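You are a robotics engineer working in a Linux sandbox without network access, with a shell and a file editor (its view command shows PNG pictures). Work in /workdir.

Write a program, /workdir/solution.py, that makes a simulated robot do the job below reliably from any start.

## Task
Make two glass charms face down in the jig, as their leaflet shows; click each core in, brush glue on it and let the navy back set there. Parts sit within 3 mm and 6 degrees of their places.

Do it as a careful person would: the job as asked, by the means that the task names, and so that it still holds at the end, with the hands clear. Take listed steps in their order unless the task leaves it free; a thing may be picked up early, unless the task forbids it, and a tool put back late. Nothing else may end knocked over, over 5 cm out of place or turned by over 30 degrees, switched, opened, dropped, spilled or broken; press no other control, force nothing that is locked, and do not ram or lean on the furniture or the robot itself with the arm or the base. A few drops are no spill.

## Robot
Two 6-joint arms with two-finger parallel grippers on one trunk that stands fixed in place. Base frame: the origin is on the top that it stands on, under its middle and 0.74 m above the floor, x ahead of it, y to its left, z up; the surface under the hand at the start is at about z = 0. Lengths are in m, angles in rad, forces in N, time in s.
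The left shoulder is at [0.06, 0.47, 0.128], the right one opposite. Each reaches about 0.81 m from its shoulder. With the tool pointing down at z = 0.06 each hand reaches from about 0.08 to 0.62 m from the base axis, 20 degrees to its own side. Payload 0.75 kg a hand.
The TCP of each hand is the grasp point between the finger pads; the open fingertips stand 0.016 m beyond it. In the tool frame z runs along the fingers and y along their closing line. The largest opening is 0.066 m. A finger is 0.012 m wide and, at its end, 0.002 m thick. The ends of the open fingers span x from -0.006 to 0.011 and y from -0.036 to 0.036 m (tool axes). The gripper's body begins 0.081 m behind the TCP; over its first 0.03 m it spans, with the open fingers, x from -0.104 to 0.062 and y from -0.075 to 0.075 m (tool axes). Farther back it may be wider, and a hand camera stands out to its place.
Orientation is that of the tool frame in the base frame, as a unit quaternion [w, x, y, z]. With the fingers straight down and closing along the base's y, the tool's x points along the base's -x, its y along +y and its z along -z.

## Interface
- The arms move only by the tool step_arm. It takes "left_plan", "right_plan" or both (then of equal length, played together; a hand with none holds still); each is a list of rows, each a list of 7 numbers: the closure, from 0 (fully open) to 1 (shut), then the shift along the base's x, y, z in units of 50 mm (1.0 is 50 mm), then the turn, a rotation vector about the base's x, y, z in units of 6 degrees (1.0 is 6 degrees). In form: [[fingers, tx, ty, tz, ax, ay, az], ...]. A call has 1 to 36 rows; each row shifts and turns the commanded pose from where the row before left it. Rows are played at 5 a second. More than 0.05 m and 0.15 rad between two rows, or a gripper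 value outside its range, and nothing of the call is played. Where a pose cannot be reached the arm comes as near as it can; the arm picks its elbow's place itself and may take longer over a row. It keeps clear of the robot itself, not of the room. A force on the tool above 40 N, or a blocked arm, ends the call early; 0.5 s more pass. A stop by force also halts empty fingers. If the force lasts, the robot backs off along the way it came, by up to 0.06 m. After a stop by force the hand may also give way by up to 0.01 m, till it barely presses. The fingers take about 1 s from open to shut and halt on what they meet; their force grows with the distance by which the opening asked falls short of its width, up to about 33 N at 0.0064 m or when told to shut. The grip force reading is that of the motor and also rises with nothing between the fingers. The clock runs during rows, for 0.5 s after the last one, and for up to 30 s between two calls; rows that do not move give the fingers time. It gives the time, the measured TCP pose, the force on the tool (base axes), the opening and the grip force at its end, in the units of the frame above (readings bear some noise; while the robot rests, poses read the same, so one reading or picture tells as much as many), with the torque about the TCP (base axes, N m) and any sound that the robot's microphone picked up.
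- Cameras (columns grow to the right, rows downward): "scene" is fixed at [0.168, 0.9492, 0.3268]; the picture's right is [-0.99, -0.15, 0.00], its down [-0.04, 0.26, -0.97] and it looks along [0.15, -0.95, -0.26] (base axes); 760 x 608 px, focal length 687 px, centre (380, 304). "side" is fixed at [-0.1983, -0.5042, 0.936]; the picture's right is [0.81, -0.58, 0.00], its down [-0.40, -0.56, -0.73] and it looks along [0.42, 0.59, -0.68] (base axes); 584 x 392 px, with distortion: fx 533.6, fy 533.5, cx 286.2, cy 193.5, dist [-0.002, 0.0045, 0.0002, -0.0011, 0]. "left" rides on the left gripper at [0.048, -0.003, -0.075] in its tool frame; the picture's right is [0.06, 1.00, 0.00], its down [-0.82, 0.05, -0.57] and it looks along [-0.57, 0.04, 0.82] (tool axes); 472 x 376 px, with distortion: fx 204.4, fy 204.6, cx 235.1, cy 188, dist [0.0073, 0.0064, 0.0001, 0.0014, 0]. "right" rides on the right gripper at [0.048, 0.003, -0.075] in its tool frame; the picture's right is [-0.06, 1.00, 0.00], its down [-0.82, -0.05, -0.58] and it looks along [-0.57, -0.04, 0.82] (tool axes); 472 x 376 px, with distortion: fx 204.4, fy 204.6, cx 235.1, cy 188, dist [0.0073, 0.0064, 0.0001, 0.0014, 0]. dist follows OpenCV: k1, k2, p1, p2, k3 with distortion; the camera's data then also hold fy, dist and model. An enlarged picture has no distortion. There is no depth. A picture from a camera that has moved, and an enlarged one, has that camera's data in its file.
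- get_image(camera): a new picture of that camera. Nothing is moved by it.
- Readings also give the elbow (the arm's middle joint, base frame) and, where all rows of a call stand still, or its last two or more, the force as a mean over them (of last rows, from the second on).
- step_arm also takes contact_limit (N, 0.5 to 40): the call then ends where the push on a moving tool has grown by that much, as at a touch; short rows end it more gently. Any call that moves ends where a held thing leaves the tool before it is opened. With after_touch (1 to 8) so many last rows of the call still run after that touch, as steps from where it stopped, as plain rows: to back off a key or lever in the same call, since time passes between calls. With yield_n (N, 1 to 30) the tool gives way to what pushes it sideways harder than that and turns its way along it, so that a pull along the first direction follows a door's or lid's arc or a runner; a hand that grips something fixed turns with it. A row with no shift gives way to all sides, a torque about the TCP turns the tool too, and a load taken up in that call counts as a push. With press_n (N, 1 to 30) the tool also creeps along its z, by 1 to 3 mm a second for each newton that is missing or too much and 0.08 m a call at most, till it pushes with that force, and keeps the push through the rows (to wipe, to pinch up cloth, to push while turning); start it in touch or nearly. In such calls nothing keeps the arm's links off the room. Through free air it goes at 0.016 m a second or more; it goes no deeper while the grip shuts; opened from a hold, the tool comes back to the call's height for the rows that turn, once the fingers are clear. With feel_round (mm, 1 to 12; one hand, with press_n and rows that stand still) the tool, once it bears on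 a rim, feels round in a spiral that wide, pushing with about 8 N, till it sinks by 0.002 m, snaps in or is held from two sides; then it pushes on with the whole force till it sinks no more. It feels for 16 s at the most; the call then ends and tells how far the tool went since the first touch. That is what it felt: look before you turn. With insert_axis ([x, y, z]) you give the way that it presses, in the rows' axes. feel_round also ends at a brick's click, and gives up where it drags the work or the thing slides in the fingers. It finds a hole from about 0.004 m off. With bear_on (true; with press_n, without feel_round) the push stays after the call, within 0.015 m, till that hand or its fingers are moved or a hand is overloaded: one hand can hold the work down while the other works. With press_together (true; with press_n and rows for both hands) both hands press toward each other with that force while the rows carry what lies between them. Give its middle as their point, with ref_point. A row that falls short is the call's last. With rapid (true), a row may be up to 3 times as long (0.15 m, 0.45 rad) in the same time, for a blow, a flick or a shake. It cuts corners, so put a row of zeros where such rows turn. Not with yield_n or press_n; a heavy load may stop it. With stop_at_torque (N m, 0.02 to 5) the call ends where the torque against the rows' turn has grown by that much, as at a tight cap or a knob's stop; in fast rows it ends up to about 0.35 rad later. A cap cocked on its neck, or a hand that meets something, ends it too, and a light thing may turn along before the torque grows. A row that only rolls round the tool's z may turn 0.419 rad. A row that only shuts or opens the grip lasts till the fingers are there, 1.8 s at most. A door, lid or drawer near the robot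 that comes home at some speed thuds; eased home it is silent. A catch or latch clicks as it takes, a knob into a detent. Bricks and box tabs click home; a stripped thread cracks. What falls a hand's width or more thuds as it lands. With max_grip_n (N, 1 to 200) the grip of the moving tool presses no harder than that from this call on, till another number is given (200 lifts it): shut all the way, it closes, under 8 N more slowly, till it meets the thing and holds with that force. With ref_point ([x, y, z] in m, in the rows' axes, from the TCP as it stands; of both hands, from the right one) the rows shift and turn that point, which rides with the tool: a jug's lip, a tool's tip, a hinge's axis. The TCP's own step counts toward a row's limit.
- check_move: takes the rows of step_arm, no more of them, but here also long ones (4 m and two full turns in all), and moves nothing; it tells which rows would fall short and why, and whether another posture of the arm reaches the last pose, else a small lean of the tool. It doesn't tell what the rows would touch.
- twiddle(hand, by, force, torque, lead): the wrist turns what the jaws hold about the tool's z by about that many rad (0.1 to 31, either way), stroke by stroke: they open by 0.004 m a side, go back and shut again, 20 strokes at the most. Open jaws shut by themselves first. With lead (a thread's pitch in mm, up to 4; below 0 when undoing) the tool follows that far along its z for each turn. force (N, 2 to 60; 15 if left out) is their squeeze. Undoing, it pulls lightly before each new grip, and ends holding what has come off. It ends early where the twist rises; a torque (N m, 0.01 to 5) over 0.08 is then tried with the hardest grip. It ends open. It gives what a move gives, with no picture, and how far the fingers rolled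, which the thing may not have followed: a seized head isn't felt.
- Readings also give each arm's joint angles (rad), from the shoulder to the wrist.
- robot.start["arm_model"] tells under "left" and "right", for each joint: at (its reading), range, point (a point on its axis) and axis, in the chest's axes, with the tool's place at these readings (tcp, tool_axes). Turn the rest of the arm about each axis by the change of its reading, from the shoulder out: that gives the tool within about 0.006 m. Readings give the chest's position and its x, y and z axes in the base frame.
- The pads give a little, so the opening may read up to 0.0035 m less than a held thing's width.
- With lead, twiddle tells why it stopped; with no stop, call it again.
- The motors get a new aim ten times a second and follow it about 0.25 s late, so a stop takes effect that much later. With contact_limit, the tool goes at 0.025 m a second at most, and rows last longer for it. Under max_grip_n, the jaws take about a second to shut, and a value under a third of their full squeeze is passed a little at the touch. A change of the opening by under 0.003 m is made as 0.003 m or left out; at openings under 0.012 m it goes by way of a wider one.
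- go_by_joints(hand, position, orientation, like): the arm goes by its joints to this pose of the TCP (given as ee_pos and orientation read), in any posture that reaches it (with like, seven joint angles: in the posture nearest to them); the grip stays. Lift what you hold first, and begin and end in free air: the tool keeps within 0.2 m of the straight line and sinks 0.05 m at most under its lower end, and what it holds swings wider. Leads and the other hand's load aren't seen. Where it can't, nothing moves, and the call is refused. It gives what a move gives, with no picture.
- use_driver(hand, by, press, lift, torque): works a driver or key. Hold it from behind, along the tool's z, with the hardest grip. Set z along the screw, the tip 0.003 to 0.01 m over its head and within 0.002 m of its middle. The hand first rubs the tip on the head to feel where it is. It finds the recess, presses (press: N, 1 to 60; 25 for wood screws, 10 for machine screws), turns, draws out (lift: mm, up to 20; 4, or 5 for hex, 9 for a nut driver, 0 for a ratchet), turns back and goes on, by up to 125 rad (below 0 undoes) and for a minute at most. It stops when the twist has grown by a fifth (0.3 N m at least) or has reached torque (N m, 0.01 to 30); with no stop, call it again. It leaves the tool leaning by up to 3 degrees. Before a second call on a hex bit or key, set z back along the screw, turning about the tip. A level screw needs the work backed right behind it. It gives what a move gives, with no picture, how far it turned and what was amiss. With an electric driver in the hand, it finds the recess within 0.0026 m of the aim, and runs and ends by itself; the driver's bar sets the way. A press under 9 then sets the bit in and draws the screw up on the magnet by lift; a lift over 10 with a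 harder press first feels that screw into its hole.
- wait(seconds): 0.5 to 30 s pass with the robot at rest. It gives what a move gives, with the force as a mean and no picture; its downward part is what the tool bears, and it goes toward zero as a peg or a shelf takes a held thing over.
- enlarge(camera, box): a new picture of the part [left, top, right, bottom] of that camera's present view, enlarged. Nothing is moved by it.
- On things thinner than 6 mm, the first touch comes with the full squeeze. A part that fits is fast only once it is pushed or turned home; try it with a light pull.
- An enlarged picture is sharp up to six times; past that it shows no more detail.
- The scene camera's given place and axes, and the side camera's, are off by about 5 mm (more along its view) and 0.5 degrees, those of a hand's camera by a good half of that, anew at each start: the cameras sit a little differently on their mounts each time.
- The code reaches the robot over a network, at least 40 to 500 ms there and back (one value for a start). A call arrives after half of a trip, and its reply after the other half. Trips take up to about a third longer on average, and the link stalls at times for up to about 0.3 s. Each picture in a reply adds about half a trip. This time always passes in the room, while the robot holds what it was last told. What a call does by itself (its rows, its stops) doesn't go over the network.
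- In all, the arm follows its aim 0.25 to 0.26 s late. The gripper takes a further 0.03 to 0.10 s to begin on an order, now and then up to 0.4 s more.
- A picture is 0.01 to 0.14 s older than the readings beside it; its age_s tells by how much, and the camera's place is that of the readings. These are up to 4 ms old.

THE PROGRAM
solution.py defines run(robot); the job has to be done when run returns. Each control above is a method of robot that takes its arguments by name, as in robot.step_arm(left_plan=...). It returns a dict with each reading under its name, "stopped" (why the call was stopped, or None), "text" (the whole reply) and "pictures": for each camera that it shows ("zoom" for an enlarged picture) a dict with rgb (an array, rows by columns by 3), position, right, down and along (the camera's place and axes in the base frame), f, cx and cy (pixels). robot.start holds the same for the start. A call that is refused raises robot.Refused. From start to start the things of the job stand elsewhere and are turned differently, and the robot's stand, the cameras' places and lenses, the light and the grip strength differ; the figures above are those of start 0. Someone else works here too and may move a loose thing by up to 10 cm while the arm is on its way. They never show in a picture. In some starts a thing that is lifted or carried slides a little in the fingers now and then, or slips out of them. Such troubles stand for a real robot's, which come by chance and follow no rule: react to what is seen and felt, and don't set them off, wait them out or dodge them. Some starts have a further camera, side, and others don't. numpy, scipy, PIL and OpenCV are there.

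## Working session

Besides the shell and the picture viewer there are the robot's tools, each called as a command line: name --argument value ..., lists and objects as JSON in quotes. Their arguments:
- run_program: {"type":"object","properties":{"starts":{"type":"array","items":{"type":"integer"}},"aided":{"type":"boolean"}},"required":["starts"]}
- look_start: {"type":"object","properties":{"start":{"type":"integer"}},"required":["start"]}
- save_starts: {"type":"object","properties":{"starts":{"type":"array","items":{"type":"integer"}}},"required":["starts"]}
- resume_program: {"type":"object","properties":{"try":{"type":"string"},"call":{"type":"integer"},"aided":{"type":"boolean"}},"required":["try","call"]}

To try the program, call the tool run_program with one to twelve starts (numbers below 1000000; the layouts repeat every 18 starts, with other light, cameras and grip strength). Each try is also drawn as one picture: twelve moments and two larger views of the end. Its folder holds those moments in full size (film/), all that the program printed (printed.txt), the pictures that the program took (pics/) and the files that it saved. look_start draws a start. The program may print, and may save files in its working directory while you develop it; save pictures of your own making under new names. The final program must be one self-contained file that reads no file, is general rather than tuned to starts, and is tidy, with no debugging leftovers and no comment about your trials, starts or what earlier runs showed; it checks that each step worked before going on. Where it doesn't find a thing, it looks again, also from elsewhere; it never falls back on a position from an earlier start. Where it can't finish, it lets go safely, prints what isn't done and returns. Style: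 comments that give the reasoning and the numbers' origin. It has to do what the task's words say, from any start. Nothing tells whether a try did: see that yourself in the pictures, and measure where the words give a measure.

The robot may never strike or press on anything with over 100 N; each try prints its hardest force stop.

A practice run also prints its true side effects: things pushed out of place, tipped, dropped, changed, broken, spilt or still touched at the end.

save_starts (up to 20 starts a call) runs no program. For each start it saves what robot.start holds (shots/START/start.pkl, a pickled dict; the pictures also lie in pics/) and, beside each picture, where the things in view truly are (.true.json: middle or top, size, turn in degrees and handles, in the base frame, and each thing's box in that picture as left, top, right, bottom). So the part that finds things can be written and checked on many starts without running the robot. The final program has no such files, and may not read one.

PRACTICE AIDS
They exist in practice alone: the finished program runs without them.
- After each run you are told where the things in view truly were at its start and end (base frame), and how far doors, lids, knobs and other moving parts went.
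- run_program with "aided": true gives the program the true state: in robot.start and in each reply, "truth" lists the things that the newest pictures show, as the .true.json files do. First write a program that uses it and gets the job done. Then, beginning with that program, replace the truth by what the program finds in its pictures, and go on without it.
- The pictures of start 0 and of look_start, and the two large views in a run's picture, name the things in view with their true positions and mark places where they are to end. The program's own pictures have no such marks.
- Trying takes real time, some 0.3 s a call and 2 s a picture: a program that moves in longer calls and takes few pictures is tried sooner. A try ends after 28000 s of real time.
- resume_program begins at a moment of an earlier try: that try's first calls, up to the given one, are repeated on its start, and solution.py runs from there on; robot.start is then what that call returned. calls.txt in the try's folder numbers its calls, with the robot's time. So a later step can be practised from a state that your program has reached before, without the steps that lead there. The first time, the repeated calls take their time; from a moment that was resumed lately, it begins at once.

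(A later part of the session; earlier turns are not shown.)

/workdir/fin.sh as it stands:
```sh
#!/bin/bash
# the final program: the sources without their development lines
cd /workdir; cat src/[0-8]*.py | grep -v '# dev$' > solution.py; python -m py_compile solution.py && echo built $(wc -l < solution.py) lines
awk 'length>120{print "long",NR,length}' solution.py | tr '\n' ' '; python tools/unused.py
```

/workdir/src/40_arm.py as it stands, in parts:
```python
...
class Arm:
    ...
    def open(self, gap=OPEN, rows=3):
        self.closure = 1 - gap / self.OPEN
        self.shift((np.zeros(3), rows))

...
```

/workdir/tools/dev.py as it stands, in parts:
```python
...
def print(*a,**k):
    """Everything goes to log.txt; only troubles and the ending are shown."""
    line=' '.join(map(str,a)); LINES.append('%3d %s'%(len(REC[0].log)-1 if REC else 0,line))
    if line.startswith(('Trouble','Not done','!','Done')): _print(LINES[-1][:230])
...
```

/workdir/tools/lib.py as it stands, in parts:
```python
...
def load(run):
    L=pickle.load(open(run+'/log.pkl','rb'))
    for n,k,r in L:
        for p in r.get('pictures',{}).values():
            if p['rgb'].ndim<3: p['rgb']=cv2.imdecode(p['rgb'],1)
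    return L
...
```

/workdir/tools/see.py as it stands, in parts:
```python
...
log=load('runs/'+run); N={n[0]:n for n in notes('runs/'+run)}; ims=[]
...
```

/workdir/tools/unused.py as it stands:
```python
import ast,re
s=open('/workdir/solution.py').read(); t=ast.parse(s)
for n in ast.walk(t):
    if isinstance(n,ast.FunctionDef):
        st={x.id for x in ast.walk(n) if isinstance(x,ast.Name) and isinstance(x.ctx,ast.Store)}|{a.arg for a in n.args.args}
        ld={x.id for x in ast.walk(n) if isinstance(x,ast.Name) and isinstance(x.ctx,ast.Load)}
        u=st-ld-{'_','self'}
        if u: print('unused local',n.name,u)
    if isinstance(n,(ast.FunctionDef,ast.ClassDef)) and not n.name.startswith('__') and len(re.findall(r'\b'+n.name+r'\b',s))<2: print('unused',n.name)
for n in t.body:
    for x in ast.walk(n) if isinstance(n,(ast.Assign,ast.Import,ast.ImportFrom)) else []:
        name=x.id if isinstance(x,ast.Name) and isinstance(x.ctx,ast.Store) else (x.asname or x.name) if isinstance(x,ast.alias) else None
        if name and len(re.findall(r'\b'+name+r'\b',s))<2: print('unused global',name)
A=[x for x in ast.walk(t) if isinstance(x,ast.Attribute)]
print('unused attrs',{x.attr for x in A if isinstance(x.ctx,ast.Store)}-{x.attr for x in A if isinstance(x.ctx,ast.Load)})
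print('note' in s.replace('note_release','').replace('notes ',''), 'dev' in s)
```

run_program --starts '[54,72,37,45,48,41,58,25]' --aided true

```text
start 54: the program ran to its end; ended at 1116 s after 394 calls; force stops 0; side effects: none; picture: runs/080_start54/film.png
truly, at the start (base frame, m): brass bezel middle [0.447, 0.153, 0.004], turned 99.0 degrees; glass cabochon middle [0.224, 0.382, 0.018], turned -82.0 degrees; picture disc middle [0.313, 0.324, 0.019], turned -82.0 degrees; navy card back middle [0.384, 0.333, 0.019], turned -82.0 degrees; brass bezel middle [0.192, 0.097, 0.004], turned 159.0 degrees; glass cabochon middle [0.33, -0.083, 0.018], turned -93.0 degrees; picture disc middle [0.413, -0.017, 0.019], turned -93.0 degrees; navy card back middle [0.485, -0.02, 0.019], turned -93.0 degrees; inked core middle [0.303, 0.393, 0.02], turned -82.0 degrees; inked core middle [0.41, -0.087, 0.02], turned -93.0 degrees; album page middle [0.425, -0.463, 0.017], turned -90.0 degrees; album page middle [0.425, -0.551, 0.017], turned -90.0 degrees; album front cover middle [0.425, -0.375, 0.018], turned -90.0 degrees; page board middle [0.425, -0.375, 0.008], turned -90.0 degrees; nut board middle [0.295, -0.525, 0.004], turned -90.0 degrees; album back cover middle [0.285, -0.375, 0.012], turned -90.0 degrees
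truly, at the end (base frame, m): brass bezel middle [0.344, 0.2, 0.024], turned -89.0 degrees; glass cabochon middle [0.334, 0.2, 0.02], turned -91.0 degrees; picture disc middle [0.334, 0.2, 0.024], turned -90.0 degrees; navy card back middle [0.334, 0.2, 0.028], turned -91.0 degrees; brass bezel middle [0.344, 0.119, 0.024], turned -92.0 degrees; glass cabochon middle [0.335, 0.12, 0.02], turned -91.0 degrees; picture disc middle [0.335, 0.12, 0.024], turned -91.0 degrees; navy card back middle [0.334, 0.12, 0.028], turned -90.0 degrees; inked core middle [0.334, 0.2, 0.026], turned -91.0 degrees; inked core middle [0.335, 0.12, 0.026], turned -90.0 degrees; album page middle [0.425, -0.463, 0.017], turned -90.0 degrees; album page middle [0.425, -0.551, 0.017], turned -90.0 degrees; album front cover middle [0.425, -0.375, 0.018], turned -90.0 degrees; page board middle [0.425, -0.375, 0.008], turned -90.0 degrees; nut board middle [0.295, -0.525, 0.004], turned -90.0 degrees; left layer board middle [0.303, 0.358, 0.009], turned -82.0 degrees
394 Done: both charms are made.
394 ! time 1024

start 72: the program ran to its end; ended at 686 s after 320 calls; force stops 0; side effects: none; picture: runs/080_start72/film.png
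truly, at the start (base frame, m): brass bezel middle [0.447, 0.154, 0.004], turned 99.0 degrees; glass cabochon middle [0.224, 0.382, 0.018], turned -82.0 degrees; picture disc middle [0.313, 0.324, 0.019], turned -82.0 degrees; navy card back middle [0.384, 0.333, 0.019], turned -82.0 degrees; brass bezel middle [0.192, 0.097, 0.004], turned 159.0 degrees; glass cabochon middle [0.33, -0.083, 0.018], turned -93.0 degrees; picture disc middle [0.413, -0.017, 0.019], turned -93.0 degrees; navy card back middle [0.485, -0.02, 0.019], turned -93.0 degrees; inked core middle [0.303, 0.393, 0.02], turned -82.0 degrees; inked core middle [0.41, -0.087, 0.02], turned -93.0 degrees; brush glue middle [0.475, -0.09, 0.068], turned -93.0 degrees; right layer board middle [0.407, -0.052, 0.022], turned -93.0 degrees; spine strap middle [0.285, -0.199, 0.021], turned -90.0 degrees; sample charm middle [0.377, 0.403, 0.014], turned -82.0 degrees; left layer board middle [0.303, 0.358, 0.009], turned -82.0 degrees; trim board middle [0.285, -0.225, 0.008], turned -90.0 degrees
truly, at the end (base frame, m): brass bezel middle [0.344, 0.2, 0.024], turned -90.0 degrees; glass cabochon middle [0.335, 0.204, 0.024], turned -88.0 degrees; picture disc middle [0.312, 0.324, 0.019], turned -82.0 degrees; navy card back middle [0.384, 0.334, 0.019], turned -82.0 degrees; brass bezel middle [0.345, 0.12, 0.024], turned -91.0 degrees; glass cabochon middle [0.33, -0.083, 0.018], turned -93.0 degrees; picture disc middle [0.413, -0.017, 0.019], turned -93.0 degrees; navy card back middle [0.485, -0.02, 0.019], turned -93.0 degrees; inked core middle [0.303, 0.393, 0.02], turned -82.0 degrees; inked core middle [0.41, -0.087, 0.02], turned -93.0 degrees; sample charm middle [0.347, 0.41, 0.014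], turned -82.0 degrees; left layer board middle [0.302, 0.358, 0.009], turned -82.0 degrees; album front cover middle [0.425, -0.375, 0.018], turned -90.0 degrees; album back cover middle [0.285, -0.375, 0.012], turned -90.0 degrees; album page middle [0.425, -0.463, 0.017], turned -90.0 degrees; page board middle [0.425, -0.375, 0.008], turned -90.0 degrees
115 Trouble: the held thing has left the fingers.
120 Trouble: the left glass isn't in the bezel.
200 Trouble: the fingers didn't close on the glass.
264 Trouble: the left glass isn't where it was.
272 Trouble: the left glass isn't where it was.
280 Trouble: the left glass isn't where it was.
293 Trouble: the fingers didn't close on the glass.
307 Trouble: the fingers didn't close on the glass.
318 Trouble: the left glass isn't where it was.
318 Not done, because the left glass isn't where it was: laying the left glass, laying the right glass, laying the left picture, laying the right picture, laying the left core, clicking the left core in, laying the right core, cli
320 ! time 686

start 37: the program ran to its end; ended at 1477 s after 584 calls; force stops 0; side effects: none; picture: runs/080_start37/film.png
truly, at the start (base frame, m): brass bezel middle [0.409, 0.14, 0.004], turned -16.0 degrees; glass cabochon middle [0.272, 0.449, 0.018], turned -118.0 degrees; picture disc middle [0.31, 0.35, 0.019], turned -118.0 degrees; navy card back middle [0.374, 0.316, 0.019], turned -118.0 degrees; brass bezel middle [0.167, -0.104, 0.004], turned -29.0 degrees; glass cabochon middle [0.283, -0.077, 0.018], turned -89.0 degrees; picture disc middle [0.361, -0.005, 0.019], turned -89.0 degrees; navy card back middle [0.433, -0.004, 0.019], turned -89.0 degrees; inked core middle [0.343, 0.411, 0.02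], turned -118.0 degrees; inked core middle [0.363, -0.075, 0.02], turned -89.0 degrees; album page middle [0.375, -0.463, 0.017], turned -90.0 degrees; album page middle [0.375, -0.551, 0.017], turned -90.0 degrees; album front cover middle [0.375, -0.375, 0.018], turned -90.0 degrees; album leaflet middle [0.559, -0.375, 0.133], turned -90.0 degrees; page board middle [0.375, -0.375, 0.008], turned -90.0 degrees; nut board middle [0.245, -0.525, 0.004], turned -90.0 degrees
truly, at the end (base frame, m): brass bezel middle [0.294, 0.2, 0.024], turned -89.0 degrees; glass cabochon middle [0.284, 0.2, 0.02], turned -90.0 degrees; picture disc middle [0.284, 0.2, 0.024], turned -90.0 degrees; navy card back middle [0.285, 0.2, 0.028], turned -90.0 degrees; brass bezel middle [0.294, 0.119, 0.024], turned -91.0 degrees; glass cabochon middle [0.284, 0.119, 0.02], turned -90.0 degrees; picture disc middle [0.285, 0.119, 0.024], turned -91.0 degrees; navy card back middle [0.285, 0.12, 0.028], turned -89.0 degrees; inked core middle [0.284, 0.2, 0.026], turned -91.0 degrees; inked core middle [0.285, 0.12, 0.026], turned -90.0 degrees; album page middle [0.375, -0.463, 0.017], turned -90.0 degrees; album page middle [0.375, -0.551, 0.017], turned -90.0 degrees; album front cover middle [0.375, -0.375, 0.018], turned -90.0 degrees; album leaflet middle [0.559, -0.375, 0.133], turned -90.0 degrees; page board middle [0.375, -0.375, 0.008], turned -90.0 degrees; nut board middle [0.245, -0.525, 0.004], turned -90.0 degrees
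205 Trouble: the held thing has left the fingers.
209 Trouble: the left core isn't in the bezel.
240 Trouble: the held thing has left the fingers.
256 Trouble: the held thing has left the fingers.
412 Trouble: the held thing has left the fingers.
416 Trouble: the left back isn't in the bezel.
584 Done: both charms are made.
584 ! time 1385

start 45: the program ran to its end; ended at 1145 s after 374 calls; force stops 0; side effects: none; picture: runs/080_start45/film.png
truly, at the start (base frame, m): brass bezel middle [0.415, 0.097, 0.004], turned 91.0 degrees; glass cabochon middle [0.17, 0.351, 0.018], turned -77.0 degrees; picture disc middle [0.264, 0.3, 0.019], turned -77.0 degrees; navy card back middle [0.334, 0.316, 0.019], turned -77.0 degrees; brass bezel middle [0.2, 0.191, 0.004], turned 62.0 degrees; glass cabochon middle [0.235, -0.08, 0.018], turned -83.0 degrees; picture disc middle [0.306, -0.001, 0.019], turned -83.0 degrees; navy card back middle [0.378, 0.008, 0.019], turned -83.0 degrees; inked core middle [0.248, 0.369, 0.02], turned -77.0 degrees; inked core middle [0.315, -0.071, 0.02], turned -83.0 degrees; album page middle [0.375, -0.463, 0.017], turned -90.0 degrees; album page middle [0.375, -0.551, 0.017], turned -90.0 degrees; album front cover middle [0.375, -0.375, 0.018], turned -90.0 degrees; album leaflet middle [0.559, -0.375, 0.133], turned -90.0 degrees; page board middle [0.375, -0.375, 0.008], turned -90.0 degrees; nut board middle [0.245, -0.525, 0.004], turned -90.0 degrees
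truly, at the end (base frame, m): brass bezel middle [0.294, 0.12, 0.024], turned -91.0 degrees; glass cabochon middle [0.285, 0.199, 0.02], turned -90.0 degrees; picture disc middle [0.285, 0.199, 0.024], turned -90.0 degrees; navy card back middle [0.286, 0.199, 0.028], turned -90.0 degrees; brass bezel middle [0.294, 0.2, 0.024], turned -89.0 degrees; glass cabochon middle [0.284, 0.12, 0.02], turned -91.0 degrees; picture disc middle [0.284, 0.12, 0.024], turned -90.0 degrees; navy card back middle [0.284, 0.121, 0.028], turned -90.0 degrees; inked core middle [0.285, 0.199, 0.026], turned -91.0 degrees; inked core middle [0.284, 0.12, 0.026], turned -90.0 degrees; album page middle [0.375, -0.463, 0.017], turned -90.0 degrees; album page middle [0.375, -0.551, 0.017], turned -90.0 degrees; album front cover middle [0.375, -0.375, 0.018], turned -90.0 degrees; album leaflet middle [0.559, -0.375, 0.133], turned -90.0 degrees; page board middle [0.375, -0.375, 0.008], turned -90.0 degrees; left layer board middle [0.251, 0.333, 0.009], turned -77.0 degrees
374 Done: both charms are made.
374 ! time 1052

start 48: the program ran to its end; ended at 1121 s after 386 calls; force stops 0; side effects: none; picture: runs/080_start48/film.png
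truly, at the start (base frame, m): brass bezel middle [0.375, 0.475, 0.004], turned 80.0 degrees; glass cabochon middle [0.253, 0.374, 0.018], turned -84.0 degrees; picture disc middle [0.34, 0.313, 0.019], turned -84.0 degrees; navy card back middle [0.412, 0.321, 0.019], turned -84.0 degrees; brass bezel middle [0.152, -0.032, 0.004], turned 145.0 degrees; glass cabochon middle [0.253, -0.093, 0.018], turned -91.0 degrees; picture disc middle [0.334, -0.024, 0.019], turned -91.0 degrees; navy card back middle [0.406, -0.024, 0.019], turned -91.0 degrees; inked core middle [0.333, 0.383, 0.02], turned -84.0 degrees; inked core middle [0.333, -0.094, 0.02], turned -91.0 degrees; album page middle [0.375, -0.463, 0.017], turned -90.0 degrees; album page middle [0.375, -0.551, 0.017], turned -90.0 degrees; album front cover middle [0.375, -0.375, 0.018], turned -90.0 degrees; album leaflet middle [0.559, -0.375, 0.133], turned -90.0 degrees; page board middle [0.375, -0.375, 0.008], turned -90.0 degrees; nut board middle [0.245, -0.525, 0.004], turned -90.0 degrees
truly, at the end (base frame, m): brass bezel middle [0.294, 0.201, 0.024], turned -87.0 degrees; glass cabochon middle [0.284, 0.201, 0.02], turned -90.0 degrees; picture disc middle [0.284, 0.201, 0.024], turned -90.0 degrees; navy card back middle [0.285, 0.201, 0.028], turned -91.0 degrees; brass bezel middle [0.294, 0.121, 0.024], turned -89.0 degrees; glass cabochon middle [0.285, 0.121, 0.02], turned -90.0 degrees; picture disc middle [0.285, 0.121, 0.024], turned -90.0 degrees; navy card back middle [0.285, 0.121, 0.028], turned -90.0 degrees; inked core middle [0.284, 0.201, 0.026], turned -90.0 degrees; inked core middle [0.285, 0.121, 0.026], turned -89.0 degrees; album page middle [0.375, -0.463,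 0.017], turned -90.0 degrees; album page middle [0.375, -0.551, 0.017], turned -90.0 degrees; album front cover middle [0.375, -0.375, 0.018], turned -90.0 degrees; album leaflet middle [0.559, -0.375, 0.133], turned -90.0 degrees; page board middle [0.375, -0.375, 0.008], turned -90.0 degrees; nut board middle [0.245, -0.525, 0.004], turned -90.0 degrees
386 Done: both charms are made.
386 ! time 1029

start 41: the program ran to its end; ended at 1184 s after 485 calls; force stops 0; side effects: none; picture: runs/080_start41/film.png
truly, at the start (base frame, m): brass bezel middle [0.169, 0.304, 0.008], turned 74.0 degrees; glass cabochon middle [0.226, 0.405, 0.018], turned -103.0 degrees; picture disc middle [0.288, 0.319, 0.019], turned -103.0 degrees; navy card back middle [0.358, 0.302, 0.019], turned -103.0 degrees; brass bezel middle [0.387, 0.141, 0.004], turned -44.0 degrees; glass cabochon middle [0.229, -0.065, 0.018], turned -96.0 degrees; picture disc middle [0.316, -0.003, 0.019], turned -96.0 degrees; navy card back middle [0.387, -0.011, 0.019], turned -96.0 degrees; inked core middle [0.304, 0.387, 0.02], turned -103.0 degrees; inked core middle [0.309, -0.073, 0.02], turned -96.0 degrees; album page middle [0.375, -0.463, 0.017], turned -90.0 degrees; album page middle [0.375, -0.551, 0.017], turned -90.0 degrees; album front cover middle [0.375, -0.375, 0.018], turned -90.0 degrees; album leaflet middle [0.559, -0.375, 0.133], turned -90.0 degrees; page board middle [0.375, -0.375, 0.008], turned -90.0 degrees; nut board middle [0.245, -0.525, 0.004], turned -90.0 degrees
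truly, at the end (base frame, m): brass bezel middle [0.294, 0.201, 0.024], turned -90.0 degrees; glass cabochon middle [0.285, 0.201, 0.02], turned -120.0 degrees; picture disc middle [0.288, 0.318, 0.019], turned -103.0 degrees; navy card back middle [0.359, 0.302, 0.019], turned -103.0 degrees; brass bezel middle [0.295, 0.121, 0.024], turned -90.0 degrees; glass cabochon middle [0.286, 0.124, 0.024], turned -95.0 degrees; picture disc middle [0.316, -0.003, 0.019], turned -96.0 degrees; navy card back middle [0.387, -0.011, 0.019], turned -96.0 degrees; inked core middle [0.304, 0.387, 0.02], turned -103.0 degrees; inked core middle [0.309, -0.073, 0.02], turned -96.0 degrees; album page middle [0.375, -0.463, 0.017], turned -90.0 degrees; album page middle [0.375, -0.551, 0.017], turned -90.0 degrees; album front cover middle [0.375, -0.375, 0.018], turned -90.0 degrees; album leaflet middle [0.559, -0.375, 0.133], turned -90.0 degrees; page board middle [0.375, -0.375, 0.008], turned -90.0 degrees; nut board middle [0.245, -0.525, 0.004], turned -90.0 degrees
 50 Trouble: the hand rests on something.
 80 Trouble: the left bezel lies askew.
152 Trouble: the held thing has left the fingers.
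169 Trouble: the left glass didn't lie right.
196 Trouble: the held thing has left the fingers.
201 Trouble: the right glass isn't in the bezel.
483 Not done, because the right glass is nowhere to be seen: laying the right glass, laying the left picture, laying the right picture, laying the left core, clicking the left core in, laying the right core, clicking the right cor
485 ! time 1183

start 58: the program ran to its end; ended at 1159 s after 401 calls; force stops 0; side effects: none; picture: runs/080_start58/film.png
truly, at the start (base frame, m): brass bezel middle [0.219, 0.258, 0.006], turned 138.0 degrees; glass cabochon middle [0.237, 0.388, 0.018], turned -72.0 degrees; picture disc middle [0.335, 0.345, 0.019], turned -72.0 degrees; navy card back middle [0.403, 0.367, 0.019], turned -72.0 degrees; brass bezel middle [0.441, 0.119, 0.004], turned -45.0 degrees; glass cabochon middle [0.311, -0.063, 0.018], turned -89.0 degrees; picture disc middle [0.39, 0.009, 0.019], turned -89.0 degrees; navy card back middle [0.462, 0.01, 0.019], turned -89.0 degrees; inked core middle [0.314, 0.412, 0.02], turned -72.0 degrees; inked core middle [0.391, -0.061, 0.02], turned -89.0 degrees; album page middle [0.425, -0.463, 0.017], turned -90.0 degrees; album page middle [0.425, -0.551, 0.017], turned -90.0 degrees; album front cover middle [0.425, -0.375, 0.018], turned -90.0 degrees; page board middle [0.425, -0.375, 0.008], turned -90.0 degrees; nut board middle [0.295, -0.525, 0.004], turned -90.0 degrees; album back cover middle [0.285, -0.375, 0.012], turned -90.0 degrees
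truly, at the end (base frame, m): brass bezel middle [0.344, 0.2, 0.024], turned -88.0 degrees; glass cabochon middle [0.335, 0.2, 0.02], turned -90.0 degrees; picture disc middle [0.335, 0.2, 0.024], turned -89.0 degrees; navy card back middle [0.335, 0.201, 0.028], turned -90.0 degrees; brass bezel middle [0.345, 0.121, 0.024], turned -87.0 degrees; picture disc middle [0.335, 0.121, 0.024], turned -88.0 degrees; navy card back middle [0.336, 0.121, 0.029], turned -90.0 degrees; inked core middle [0.335, 0.2, 0.026], turned -89.0 degrees; inked core middle [0.335, 0.121, 0.026], turned -92.0 degrees; album page middle [0.425, -0.463, 0.017], turned -90.0 degrees; album page middle [0.425, -0.551, 0.017], turned -90.0 degrees; album front cover middle [0.425, -0.375, 0.018], turned -90.0 degrees; page board middle [0.425, -0.375, 0.008], turned -90.0 degrees; nut board middle [0.295, -0.525, 0.004], turned -90.0 degrees; album back cover middle [0.285, -0.375, 0.012], turned -90.0 degrees; album leaflet middle [0.609, -0.375, 0.133], turned -90.0 degrees
167 Trouble: the held thing has left the fingers.
182 Trouble: the left picture didn't lie right.
401 Done: both charms are made.
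401 ! time 1067

start 25: the program ran to its end; ended at 1266 s after 473 calls; force stops 0; side effects: none; picture: runs/080_start25/film.png
truly, at the start (base frame, m): brass bezel middle [0.403, 0.253, 0.004], turned -39.0 degrees; glass cabochon middle [0.202, 0.436, 0.018], turned -87.0 degrees; picture disc middle [0.285, 0.37, 0.019], turned -87.0 degrees; navy card back middle [0.357, 0.373, 0.019], turned -87.0 degrees; brass bezel middle [0.284, -0.033, 0.012], turned 48.0 degrees; glass cabochon middle [0.194, -0.042, 0.018], turned -109.0 degrees; picture disc middle [0.292, -0.002, 0.019], turned -109.0 degrees; navy card back middle [0.361, -0.026, 0.019], turned -109.0 degrees; inked core middle [0.282, 0.44, 0.02], turned -87.0 degrees; inked core middle [0.27, -0.068, 0.02], turned -109.0 degrees; album page middle [0.375, -0.463, 0.017], turned -90.0 degrees; album page middle [0.375, -0.551, 0.017], turned -90.0 degrees; album front cover middle [0.375, -0.375, 0.018], turned -90.0 degrees; album leaflet middle [0.559, -0.375, 0.133], turned -90.0 degrees; page board middle [0.375, -0.375, 0.008], turned -90.0 degrees; nut board middle [0.245, -0.525, 0.004], turned -90.0 degrees
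truly, at the end (base frame, m): brass bezel middle [0.294, 0.201, 0.024], turned -89.0 degrees; glass cabochon middle [0.285, 0.201, 0.02], turned -90.0 degrees; picture disc middle [0.285, 0.201, 0.024], turned -89.0 degrees; navy card back middle [0.285, 0.2, 0.028], turned -90.0 degrees; brass bezel middle [0.294, 0.12, 0.024], turned -90.0 degrees; glass cabochon middle [0.284, 0.12, 0.02], turned -87.0 degrees; picture disc middle [0.284, 0.12, 0.024], turned -92.0 degrees; navy card back middle [0.283, 0.12, 0.028], turned -90.0 degrees; inked core middle [0.285, 0.201, 0.026], turned -90.0 degrees; inked core middle [0.284, 0.12, 0.026], turned -90.0 degrees; album page middle [0.375, -0.463, 0.017], turned -90.0 degrees; album page middle [0.375, -0.551, 0.017], turned -90.0 degrees; album front cover middle [0.375, -0.375, 0.018], turned -90.0 degrees; album leaflet middle [0.559, -0.375, 0.133], turned -90.0 degrees; page board middle [0.375, -0.375, 0.008], turned -90.0 degrees; nut board middle [0.245, -0.525, 0.004], turned -90.0 degrees
115 Trouble: the held thing has left the fingers.
184 Trouble: the held thing has left the fingers.
211 Trouble: the held thing has left the fingers.
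229 Trouble: the right glass didn't lie right.
473 Done: both charms are made.
473 ! time 1174
```

```bash
cd /workdir && ./fin.sh >/dev/null; python tools/yawsrc.py runs/080_* | head -12; awk '$1>=100' runs/080_start72/log.txt | cut -c1-150 | head -90; cat tools/see.py
```

```text
44 rms grip aim release end [0.38 0.64 0.62 0.69]
glass 1 6 mean [-0.01 -0.17 -0.15 -0.33] sd [0.42 0.29 0.61 0.47] max [0.78 0.61 0.92 1.  ]
glass -1 5 mean [ 0.32 -0.31 -0.41 -0.4 ] sd [0.23 0.28 0.59 0.8 ] max [0.64 0.8  0.93 1.  ]
picture 1 5 mean [ 0.11 -0.16  0.06  0.  ] sd [0.4  0.51 0.24 0.  ] max [0.61 0.94 0.33 0.  ]
picture -1 6 mean [-0.05 -0.77  0.16 -0.67] sd [0.26 0.85 0.79 0.47] max [0.41 2.64 1.76 1.  ]
core 1 5 mean [-0.22 -0.24  0.05 -0.4 ] sd [0.26 0.66 0.6  0.8 ] max [0.62 1.2  0.95 1.  ]
core -1 6 mean [ 0.06 -0.12 -0.28 -0.33] sd [0.2  0.22 0.82 0.75] max [0.35 0.43 2.1  2.  ]
back 1 5 mean [ 0.11 -0.17 -0.34 -0.4 ] sd [0.39 0.4  0.41 0.49] max [0.58 0.8  0.85 1.  ]
back -1 6 mean [-0.41  0.49  0.09  0.17] sd [0.34 0.54 0.17 0.37] max [0.83 1.4  0.3  1.  ]
101 glass 1 [-0.92 -0.05  1.41] 0.9 yaw -37 lean 0
104    pick [-0.12 -0.01 -0.06]
110    held [ 0.13 -0.4   0.71] 1.6 0.84
110    nest [-0.16 -0.25  0.56] 0.75 [-0.09 -0.41] 0.98
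115 Trouble: the held thing has left the fingers.
120    nest [-0.54  0.19  0.19] 0.92 [-0.18 -0.29] 0.78
120    in bezel 0.43 0.43
120 Trouble: the left glass isn't in the bezel.
124   examine glass [341.54 206.16  26.39] 28 0.78 
136 board 1 [-0.04  0.05  0.  ] 0
136 board -1 [ 0.03 -0.18 -0.  ] 0
138   ring [348.02 194.7    3.  ] 0.66
142   examine glass [342.78 205.54  22.06] 34 0.74 
142   ring [350.82 112.1    3.  ] 0.48
146   examine glass [343.08 120.13   4.74] 2 0.74 
146   ring [340.32 212.9   20.  ] 0.41
150   examine glass [341.63 206.36  26.35] 28 0.77 
150   ring [343.82 135.2   20.  ] 0.37
154   examine glass [345.55 124.62  19.26] 23 0.65 
156   ring [336.  195.1   3. ] 0.72
160   examine glass [344.62 203.61  14.63] 14 0.67 
160   ring [338.1 183.2   3. ] 0.55
164   examine glass [342.3  190.    21.39] 21 0.33 
164   ring [396.9 346.3   3. ] 0.41
166   ring [338.1 114.    3. ] 0.64
170   examine glass [346.43 122.61   6.21] 1 0.81 
170   ring [352.8 126.6  20. ] 0.4
172   ring [359.3 189.5   3. ] 0.64
176   examine glass [353.59 195.35  13.41] 14 0.33 
176   ring [328.5 330.9   3. ] 0.53
180   examine glass [318.74 326.11  18.81] 1 0.5 
180   ring [355.8 207.   11. ] 0.49
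182   ring [351.6 207.1   3. ] 0.68
186   examine glass [341.93 206.17  26.44] 29 0.79 
186   ring [353.7 123.8   3. ] 0.45
188   ring [371.  400.8  20. ] 0.64
192   examine glass [369.89 403.43  25.63] 4 0.83 
196 glass 1 [0.13 1.   0.78] 0.71 yaw -9 lean -2
199    pick [-0.26  0.05 -0.06]
200 Trouble: the fingers didn't close on the glass.
207   examine glass [370.6  407.07  25.71] 32 0.81 
219 board 1 [-0.1 -0.1 -0. ] 0
219 board -1 [-0.02 -0.12  0.  ] 0
221   ring [369.02 402.73  20.  ] 0.64
225   examine glass [369.58 403.33  26.65] 33 0.74 
232   slide from [  0.08  -1.05 -13.31] by [-17.51  -4.15   0.  ]
233    slid [ 7.28  1.76 -0.5 ] -0.1
234    slid [ 2.35  0.25 -0.6 ] 0.3
235    slid [ 0.65  0.05 -0.6 ] 0.1
236    back by [ 4.86  0.83 -0.  ] now [-0.3  -0.09 -0.4 ]
242   examine glass [353.31 401.24  25.75] 31 0.81 
249   slide from [  0.3   -0.75 -12.85] by [-12.83  12.62   0.  ]
250    slid [ 5.37 -6.48 -0.6 ] 0.1
251    slid [ 0.83 -1.3  -0.6 ] 0.1
252    slid [ 0.58 -0.72 -0.69] 0.1
253    slid [ 0.17 -0.11 -0.59] 0.1
254    back by [ 3.03 -4.38 -0.  ] now [-0.31 -0.08 -0.58]
260   examine glass [340.5  413.63  25.6 ] 31 0.79 
264 glass 1 [-1.28  1.21 -0.09] 0.34 yaw -32 lean 31
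264 Trouble: the left glass isn't where it was.
268   examine glass [340.55 413.9   25.36] 33 0.74 
272 glass 1 [-1.55  0.87  0.3 ] 0.31 yaw -32 lean 32
272 Trouble: the left glass isn't where it was.
276   examine glass [340.57 413.71  25.59] 32 0.8 
280 glass 1 [-4.98  0.23 -2.12] 0.38 yaw 1 lean 21
280 Trouble: the left glass isn't where it was.
284   examine glass [340.83 413.61  25.65] 1 0.86 
288 glass 1 [0.42 0.35 0.75] 0.93 yaw -62 lean 0
292    pick [-0.36  0.26  0.13]
293 Trouble: the fingers didn't close on the glass.
300   examine glass [340.77 413.53  26.03] 1 0.85 
303 glass 1 [-0.33  0.01 -0.08] 0.83 yaw -44 lean 0
306    pick [-0.12 -0.16 -0.38]
307 Trouble: the fingers didn't close on the glass.
314   examine glass [340.66 413.69  25.61] 30 0.78 
318 glass 1 [-1.31  0.68 -0.74] 0.33 yaw -32 lean 30
318 Trouble: the left glass isn't where it was.
318 Not done, because the left glass isn't where it was: laying the left glass, laying the right glass, laying the left picture, laying the right pict
320 ! time 686
from lib import *
# usage: see.py run [cols] [slice or call numbers]  : noted pictures with overlays
run=sys.argv[1]; cols=int(sys.argv[2]) if len(sys.argv)>2 else 5
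log=load('runs/'+run); N={n[0]:n for n in notes('runs/'+run)}; ims=[]
I=[i for i,(n,k,r) in enumerate(log) if i and r.get('pictures') and i in N]
if len(sys.argv)>3: I=eval('I['+sys.argv[3]+']') if ':' in sys.argv[3] else [int(i) for i in sys.argv[3].split(',') if log[int(i)][2].get('pictures')]
w=min(944,1760//cols)
for i in I:
    im=list(log[i][2]['pictures'].values())[0]['rgb'][:,:,::-1]; k=w/im.shape[1]; im=cv2.resize(im,None,fx=k,fy=k,interpolation=cv2.INTER_AREA if k<1 else cv2.INTER_CUBIC); n=N.get(i,(i,''))
    if n[1]=='fits':
        for uv,ok in n[2]:
            for u,o in list(zip((uv+.5)*k-.5,ok))[::1 if k>1 else 2]: cv2.circle(im,tuple((u*16).round().astype(int).tolist()),14,(255,0,255) if o else (255,255,0),-1,cv2.LINE_AA,4)
    cv2.putText(im,f'{i} {n[1] if n[1]!="fits" else ""}',(5,22),0,.7,(0,0,255),2); ims.append(im)
mont(ims,cols,'view/a.png')
```

```bash
cd /workdir && awk '$1>=140 && $1<=240' runs/080_start41/log.txt | cut -c1-150 | head -60; cat src/30_find.py
```

```text
142 glass 1 [-0.57  0.03  1.68] 0.84 yaw -59 lean 0
145    pick [ 0.1  -0.68 -0.3 ]
151    held [ 0.27 -0.38  0.74] 1.5 0.9
151    nest [-0.2  -0.06  0.45] 0.84 [ 0.08 -0.04] 0.98
152 Trouble: the held thing has left the fingers.
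157    nest [-0.14  0.23  0.39] 0.87 [ 0.06 -0.78] 0.81
157    in bezel 0.43 1.0
157    inspect tab 0 0 TRUE bra(295,199 y-89 t0 z28) gla(286,197 y-112 t18 z35)
157    disc at [ 0.96 -1.67  0.  ] 12
163   slide from [  0.53  -1.17 -12.46] by [-2.55  4.44 -0.  ]
164    slid [ 1.77 -3.13  0.1 ] -0.1
165    slid [ 1.5  -2.61  0.04] -0.1
166    slid [ 0.87 -1.65 -0.14] -0.1
167    slid [-0.09 -0.19 -0.03] 0.1
168    back by [ 2.71 -5.22 -0.  ] now [-0.48  0.56  0.04]
169 Trouble: the left glass didn't lie right.
173    nest [-0.28 -0.01 -0.01] 0.92 [-0.12  0.95] 0.87
173    in bezel 0.88 0.88
173    inspect tab 0 0 TRUE bra(294,201 y-90 t0 z28) gla(285,201 y-120 t0 z23)
173    disc at [-0.24  0.04  0.  ] 0
173    tab -1
177 glass -1 [0.19 0.03 0.82] 0.95 yaw -69 lean 5
184    pick [0.26 0.16 0.31]
190    held [-0.25 -0.23  0.88] -1.0 0.86
190    nest [-0.18  0.34  0.47] 0.7 [0.01 0.17] 0.9
193    held [ 0.22 -0.24  0.07] 2.1 0.94
193    nest [0.03 0.14 0.21] 0.71 [-0.11  0.2 ] 0.98
196 Trouble: the held thing has left the fingers.
201    nest [-0.04  0.31  0.16] 0.93 [0.08 0.41] 0.88
201    in bezel 0.41 0.48
201 Trouble: the right glass isn't in the bezel.
205   examine glass [289.51 119.49  25.92] 28 0.78 
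217 board 1 [-0.08 -0.1  -0.  ] 0
217 board -1 [-0.06  0.21 -0.  ] 0
219   ring [294.69 107.45   3.  ] 0.59
223   examine glass [288.9  113.24   8.96] 9 0.65 
223   ring [296.09 122.85  20.  ] 0.47
227   examine glass [289.48 119.15  25.81] 28 0.78 
227   ring [317.79   2.45  20.  ] 0.44
231   examine glass [318.35  -8.03  18.42] 2 0.5 
231   ring [279.29 112.35  20.  ] 0.4
235   examine glass [289.16 119.32  25.93] 27 0.78 
237   ring [297.7 202.2   3. ] 0.64


# ---------------------------------------------------------------- finding things

# Tones (see `tones`) against the grey table's.
GREY, BROWN, CORK, GREEN = (0, 0, 0), (-0.5, 0.25, 0.15), (0, 0.25, 0.4), (-0.4, -0.2, 0.15)
WHITE, WOOD, BEECH, BRASS = (0.6, 0, 0), (0.1, 0.15, 0.3), (0.1, 0.25, 0.45), (-0.4, 0.2, 0.5)
DISC_TONES = {GLASS: (-0.35, 0, 0.15), PICTURE: WHITE, CORE: (0.45, 0.07, 0.27), BACK: (-0.15, 0, -0.03)}
# And those of the top layer in a bezel, against the nest's cork.
TONES_IN_BEZEL = {GLASS: (-0.25, -0.18, -0.4), PICTURE: (0.7, -0.24, -0.41), CORE: (0.6, -0.18, -0.21),
                  BACK: (-0.2, -0.24, -0.49)}


def tones(rgb):
    """Log brightness, redness and yellowness: light and colour cast only add to these."""
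    r, g, b = np.moveaxis(np.log(np.asarray(rgb, np.float32) + 8), -1, 0)
    return np.stack([(r + g + b) / 3, r - g, g - b], -1)


class Map:
    """What the views show of the level plane at height z, seen from straight above."""

    def __init__(self, views, z, low, high, step):
        self.low, self.step = np.array(low[:2], float), step
        xs, ys = (np.arange(a, b, step) for a, b in zip(low[:2], high[:2]))
        self.points = np.stack(np.meshgrid(xs, ys, [z], indexing="ij"), -1)[:, :, 0]
        total, weights = 0, 0
        for view in views:
            camera = view.camera
            uv, ray = view.pixels(camera, self.points), camera.p - self.points
            free = view.free(uv) & (ray @ camera.R[:, 2] < 0)
            if not free.any():
                continue
            seen = tones(view.sample(uv))
            # Near and steep views show the plane best.
            weight = free * (ray[..., 2] ** 3 / (ray ** 2).sum(-1) ** 2) ** 4
            seen[..., 0] -= np.median(seen[free][:, 0])   # each picture has its own exposure
            total, weights = total + seen * weight[..., None], weights + weight
        weights = weights + np.zeros(self.points.shape[:2])
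        self.seen = weights > 0
        self.tones = (total / np.maximum(weights, 1e-30)[..., None] + np.zeros(3)).astype(np.float32)
        if self.seen.any():
            self.tones[~self.seen] = np.median(self.tones[self.seen], 0)

    def match(self, drawing, radius, yaws, where=True):
        """The pose at which a drawing fits best, and their correlation there."""
        half = int(radius / self.step) + 1
        line = np.arange(-half, half + 1) * self.step
        grid = np.stack(np.meshgrid(line, line, [0], indexing="ij"), -1)[:, :, 0]
        # Shadows change the brightness, so the colours count more.
        weights = np.float32([0.4, 1, 1])
        image = cv2.copyMakeBorder(self.tones * weights, *[half] * 4, cv2.BORDER_REPLICATE)
        best = (None, -np.inf)
        for yaw in yaws:
            local = grid @ turn(Z * yaw) / MM
            drawn = np.full(grid.shape, np.nan, np.float32)
            for area, tone in drawing(local[..., 0], local[..., 1]):
                drawn[area] = tone
            mask = np.isfinite(drawn[..., 0]).astype(np.float32)
            drawn = np.nan_to_num(drawn - np.nanmean(drawn, (0, 1))) * weights
            sums = cv2.filter2D(np.dstack([image, (image ** 2).sum(-1)]), -1, mask)
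            # A small floor under the variance keeps blank stretches from matching by chance.
            variance = sums[..., 3] - (sums[..., :3] ** 2).sum(-1) / mask.sum() + 0.002 * mask.sum()
            product = sum(cv2.filter2D(image[..., c], -1, drawn[..., c]) for c in range(3))
            score = (product / np.sqrt(variance * (drawn ** 2).sum()))[half:-half, half:-half]
            score = np.where(where & self.seen, score, -1)
            at = np.unravel_index(score.argmax(), score.shape)
            if score[at] > best[1]:
                best = (flat(*self.points[at][:2], 0, yaw), score[at])
        return best

    def rings(self, radius):
        """For each place, the share of a disc's outline around it along which an edge runs."""
        slopes = np.gradient(self.tones * np.float32([0.6, 1, 1]), self.step / MM, axis=(0, 1))
        # Squared as complex numbers, slopes that rise and fall across the same line are alike.
        edges = ((slopes[0] + 1j * slopes[1]) ** 2).sum(-1)
        edges *= cv2.erode(self.seen.astype(np.uint8), np.ones((3, 3))) / (np.abs(edges) + 0.03 ** 2)
        half = int((1.1 * radius + 2 * MM) / self.step)
        line = np.arange(-half, half + 1) * self.step
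        best = 0
        # A disc that leans looks squashed or drawn out; that hides a little doubt, so it scores less.
        for squash, angle in [(1, 0), *product((0.78, 0.89, 1.08), np.arange(0, 180, 22.5) * DEG)]:
            around = (line[:, None] + 1j * line) * np.exp(-1j * angle)
            ring = np.exp(-0.5 * ((np.hypot(around.real / squash, around.imag) - radius) / (0.7 * MM)) ** 2)
            across = np.arctan2(around.imag, around.real / squash ** 2) + angle
            kernel = ring * np.exp(2j * across) / ring.sum()
            score = sum(cv2.filter2D(part(edges).astype(np.float32), -1, part(kernel).astype(np.float32),
                                     borderType=cv2.BORDER_CONSTANT) for part in (np.real, np.imag))
            best = np.maximum(best, score - 0.3 * abs(1 - squash))
        return best


def jig_drawing(x, y):
    nest = np.hypot(x, np.abs(y) - NEST_Y / MM)
    return [((np.abs(x) < 50) & (np.abs(y) < 80), GREY), ((np.abs(x) < 40) & (np.abs(y) < 80), BROWN),
            ((nest > 16.5) & (nest < 30), CORK)]


def board_drawing(side, lying):
    """A board (side 1: the left one) with those of its discs that still lie on it."""
    def drawing(x, y):
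        areas = [((np.abs(x) < 113) & (np.abs(y) < 76), GREY), ((np.abs(x) < 107.5) & (np.abs(y) < 70), WOOD),
                 ((np.abs(x) < 102) & (np.abs(y) < 64.5), GREEN),
                 (np.hypot(x - 74, y - side * 38) < 30, np.nan)]      # the sample, or the brush
        for disc, tone in DISC_TONES.items():
            place = disc.place(side) / MM
            away = np.hypot(x - place[0], y - place[1])
            areas += [(away < 24, np.nan)] + [(away < 17, tone)] * (disc in lying)
        return areas
    return drawing


def bezel_drawing(x, y):
    away = np.hypot(x, y)
    return [(away < 28, GREY), ((away > 17.25) & (away < 21.5), BRASS)]


def leaflet_drawing(x, y):
    """The foot of the leaflet, which is 0.42 m wide and leans away."""
    return [((np.abs(x) < 16) & (np.abs(y) < 200), GREY), ((x > 0) & (x < 16) & (np.abs(y) < 200), WHITE)]


def table_edge_drawing(x, y):
    """The top and its border, to both sides of where a disc may lie."""
    beside = (np.abs(y) > 25) & (np.abs(y) < 55) & (x > 2)
    return [(beside & (x < 22), GREY), (beside & (x < TABLE_BORDER / MM), BEECH)]


def tones_at(view, points):
    """The tones at these points, and which of them the view shows."""
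    uv = view.pixels(view.camera, points)
    return tones(view.sample(uv.reshape(-1, uv.shape[-2], 2))).reshape(points.shape), view.free(uv)


def likeliest_turn(pose, score, within):
    """The pose turned by the degree that scores best within so many either way, and that score."""
    score = np.where(np.abs((np.arange(360) + 180) % 360 - 180) <= within, score, -1)
    return pose @ Pose(turn(Z * score.argmax() * DEG)), score.max()


def find_tab(views, bezel, within):
    """The bezel's pose with x along its dark brown tab, and how clearly the tab stands out."""
    # Points down the middle of the stem and the head, and how far beside them the tab ends.
    reach, half = np.array([[23.5, 26, 28.5, 31, 34, 35, 38], [4, 4.5, 5, 5, 7, 7.5, 6.5]]) * MM
    local = np.stack([np.stack([reach, k * half + j * MM, 0 * reach + TAB_TOP], 1)
                      for k, j in ((-1, 0), (0, -1), (0, 1), (1, 0))])
    points = np.stack([bezel @ Pose(turn(Z * a * DEG)) @ local for a in range(360)])
    total, count = 0, 0
    for view in views:
        seen, free = tones_at(view, points)
        # The table and the jig are lighter than the tab, and the mat is greener.
        pale, free = seen @ [1, -1.5, 0], free.all(1)
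        # It differs from both sides; the edge of a shadow or a board differs from one only.
        contrast = np.minimum(pale[:, 0], pale[:, 3]) - pale[:, 1:3].mean(1)
        total, count = total + (contrast.clip(0, 0.6) * free).sum(1), count + free.sum(1)
    return likeliest_turn(bezel, gaussian_filter1d(total / np.maximum(count, 4), 2, mode="wrap"), within)


def read_print(view, back):
    """The light and dark of a back's flower print, on rings about its middle."""
    seen, free = tones_at(view, back @ (np.arange(5, 17)[:, None, None] * MM * spokes(360) + BACK.height * Z))
    rings = seen[..., 0] - gaussian_filter1d(seen[..., 0], 20, mode="wrap")    # less the shadows
    rings = gaussian_filter1d(rings * free, 1.5, mode="wrap")
    return rings / (np.linalg.norm(rings) + 1e-9)


def find_print(view, back, known, within):
    """The back's pose turned so that its print matches a known one, and their correlation."""
    score = np.fft.irfft((np.fft.rfft(read_print(view, back)) * np.fft.rfft(known).conj()).sum(0))
    return likeliest_turn(back, score, within)


def face_tones(fit, radii):
    """The tones on rings about a fitted disc's middle."""
    return tones_at(fit.views[0], fit.pose @ (np.array(radii)[:, None, None] * MM * spokes(90) + 2 * MM * Z))[0]


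def is_printed(fit):
    """From one point of a ring to the next, a print changes by over 0.1 and plain card by under 0.04."""
    return np.abs(np.diff(face_tones(fit, [12, 14, 16])[..., 0])).mean() > 0.065


def has_hub(fit):
    """A core's inked face is white in the middle and golden around that; the other is brown all over."""
    middle, around = np.median(face_tones(fit, [3, 15])[..., 2], axis=1)
    return around - middle > 0.2


def fit_in_bezel(view, disc, bezel):
    """A disc's pose in or on a bezel, or None if it isn't there."""
    seat = Pose(p=disc.seat * Z)
    fit = Fit([view], disc.in_bezel(seat), bezel, spread(0.6 + (disc is BACK), 0, 0))
    note("fits", fit)  # dev
    pose, support, seated = fit.pose @ seat, fit.support, fit.support
    # Up to 6 mm off the middle it hangs with one edge on the rim; farther off it lies level across that.
    rise = max(BEZEL_HEIGHT + disc.dome / 3 - disc.seat, 0)
    for off, lift, slope, doubt in ((1.8, 0.5, 0.5, 0.4), (4, 0.8, 0.8, 1), (7.5, 1, 0, 1.3), (14, 1, 0, 2.5)):
        for high in spokes(12 if support < 0.9 or off < 2 else 0):
            tilt = turn(np.cross(high, Z) * slope * rise / disc.radius)
            hung = Pose(tilt, seat.p + lift * rise * Z + off * MM * high)
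            fit = Fit([view], disc.in_bezel(hung), bezel, spread(doubt, 0.3, 0))
            on_rim = (bezel.inverse() @ fit.pose @ hung).p @ high > BEZEL_MOUTH - disc.radius
            if on_rim and fit.support > max(support, seated + 0.05):
                pose, support = fit.pose @ hung, fit.support
    print("   in bezel", round(seated, 2), round(support, 2))  # dev
    if disc is not GLASS:
        # The discs are all of a size, so it takes the colour to tell one from the one under it.
        face, cork = (np.median(seen[free], 0) for seen, free in (
            tones_at(view, pose @ (np.array([6, 9, 12])[:, None, None] * MM * spokes(30) + disc.height * Z)),
            tones_at(view, bezel @ (np.array([25, 27])[:, None, None] * MM * spokes(60)))))
        own, under = (np.linalg.norm((face - cork - TONES_IN_BEZEL[d]) * [0.3, 1, 1])
                      for d in (disc, DISCS[DISCS.index(disc) - 1]))
        if under < own:
            return None
    # An empty bezel has rings that give the glass's outline a support of up to 0.55.
    return pose if support > 0.62 else None


def fit_resting(views, part, place):
    """The best fit of a part near a place, be it level or leaning on something."""
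    # The table, a board, the jig's base, and its nests or a pedestal.
    levels = np.array([0, 8, 12, 19]) * MM
    guesses = [flat(*place[:2], level + part.dome * (level < 19 * MM)) for level in levels]
    guesses += [Pose(turn(axis * tilt), (*place[:2], level + part.radius * np.sin(tilt) + part.dome / 3))
                for tilt in (13 * DEG, 26 * DEG) for level in levels[:3] for axis in spokes(8)]
    best = None
    for guess in guesses:
        fit = Fit(views, part.outline, guess, spread(3, 1.5, 2.5))
        if best is None or fit.support > best.support:
            best = fit
        if best.support > 0.88:
            break
    return Fit(views, part.outline, best.pose, spread(1, 1.5, 2))
```

```bash
cd /workdir && python tools/see.py 080_start72 3 120,122,124 && cp view/a.png view/b1.png && python tools/see.py 080_start41 3 201,203,205 && python - <<'EOF'
import cv2,numpy as np,pickle
a,b=cv2.imread('/workdir/view/b1.png'),cv2.imread('/workdir/view/a.png'); cv2.imwrite('/workdir/view/a.png',np.vstack([a,b]))
for run,i in(('080_start72',120),('080_start72',124),('080_start41',201),('080_start41',205),('080_start41',157)):
    L=pickle.load(open(f'/workdir/runs/{run}/log.pkl','rb'))
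    print(run,i,[t for t in L[i][2]['truth'] if t['name'][:3] in('gla','bra')])
EOF
```

```text
080_start72 120 [{'name': 'brass bezel', 'centre': [0.344, 0.2, 0.024], 'size': [0.043, 0.062, 0.008], 'yaw': -90.0, 'tilt': 0, 'foot_top_z': [0.02, 0.028]}, {'name': 'glass cabochon', 'centre': [0.335, 0.204, 0.024], 'size': [0.038, 0.038, 0.007], 'yaw': -88.0, 'tilt': 29, 'foot_top_z': [0.011, 0.037]}, {'name': 'brass bezel', 'centre': [0.345, 0.12, 0.024], 'size': [0.043, 0.062, 0.008], 'yaw': -91.0, 'tilt': 0, 'foot_top_z': [0.02, 0.028]}, {'name': 'glass cabochon', 'centre': [0.33, -0.083, 0.018], 'size': [0.038, 0.038, 0.007], 'yaw': -93.0, 'tilt': 0, 'foot_top_z': [0.014, 0.021]}]
080_start72 124 [{'name': 'brass bezel', 'centre': [0.344, 0.2, 0.024], 'size': [0.043, 0.062, 0.008], 'yaw': -90.0, 'tilt': 0, 'foot_top_z': [0.02, 0.028]}, {'name': 'glass cabochon', 'centre': [0.335, 0.204, 0.024], 'size': [0.038, 0.038, 0.007], 'yaw': -88.0, 'tilt': 29, 'foot_top_z': [0.011, 0.037]}, {'name': 'brass bezel', 'centre': [0.345, 0.12, 0.024], 'size': [0.043, 0.062, 0.008], 'yaw': -91.0, 'tilt': 0, 'foot_top_z': [0.02, 0.028]}, {'name': 'glass cabochon', 'centre': [0.33, -0.083, 0.018], 'size': [0.038, 0.038, 0.007], 'yaw': -93.0, 'tilt': 0, 'foot_top_z': [0.014, 0.021]}]
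080_start41 201 [{'name': 'brass bezel', 'centre': [0.294, 0.201, 0.024], 'size': [0.043, 0.062, 0.008], 'yaw': -90.0, 'tilt': 0, 'foot_top_z': [0.02, 0.028]}, {'name': 'glass cabochon', 'centre': [0.285, 0.201, 0.02], 'size': [0.038, 0.038, 0.007], 'yaw': -120.0, 'tilt': 0, 'foot_top_z': [0.016, 0.023]}, {'name': 'brass bezel', 'centre': [0.295, 0.121, 0.024], 'size': [0.043, 0.062, 0.008], 'yaw': -90.0, 'tilt': 0, 'foot_top_z': [0.02, 0.028]}, {'name': 'glass cabochon', 'centre': [0.286, 0.124, 0.024], 'size': [0.038, 0.038, 0.007], 'yaw': -95.0, 'tilt': 28, 'foot_top_z': [0.011, 0.037]}]
080_start41 205 [{'name': 'brass bezel', 'centre': [0.294, 0.201, 0.024], 'size': [0.043, 0.062, 0.008], 'yaw': -90.0, 'tilt': 0, 'foot_top_z': [0.02, 0.028]}, {'name': 'glass cabochon', 'centre': [0.285, 0.201, 0.02], 'size': [0.038, 0.038, 0.007], 'yaw': -120.0, 'tilt': 0, 'foot_top_z': [0.016, 0.023]}, {'name': 'brass bezel', 'centre': [0.295, 0.121, 0.024], 'size': [0.043, 0.062, 0.008], 'yaw': -90.0, 'tilt': 0, 'foot_top_z': [0.02, 0.028]}, {'name': 'glass cabochon', 'centre': [0.286, 0.124, 0.024], 'size': [0.038, 0.038, 0.007], 'yaw': -95.0, 'tilt': 28, 'foot_top_z': [0.011, 0.037]}]
080_start41 157 [{'name': 'brass bezel', 'centre': [0.295, 0.199, 0.024], 'size': [0.043, 0.062, 0.008], 'yaw': -89.0, 'tilt': 0, 'foot_top_z': [0.02, 0.028]}, {'name': 'glass cabochon', 'centre': [0.286, 0.197, 0.024], 'size': [0.038, 0.038, 0.007], 'yaw': -112.0, 'tilt': 18, 'foot_top_z': [0.012, 0.035]}, {'name': 'brass bezel', 'centre': [0.295, 0.12, 0.024], 'size': [0.043, 0.062, 0.008], 'yaw': -90.0, 'tilt': 0, 'foot_top_z': [0.02, 0.028]}, {'name': 'glass cabochon', 'centre': [0.229, -0.065, 0.018], 'size': [0.038, 0.038, 0.007], 'yaw': -96.0, 'tilt': 0, 'foot_top_z': [0.014, 0.021]}]
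```

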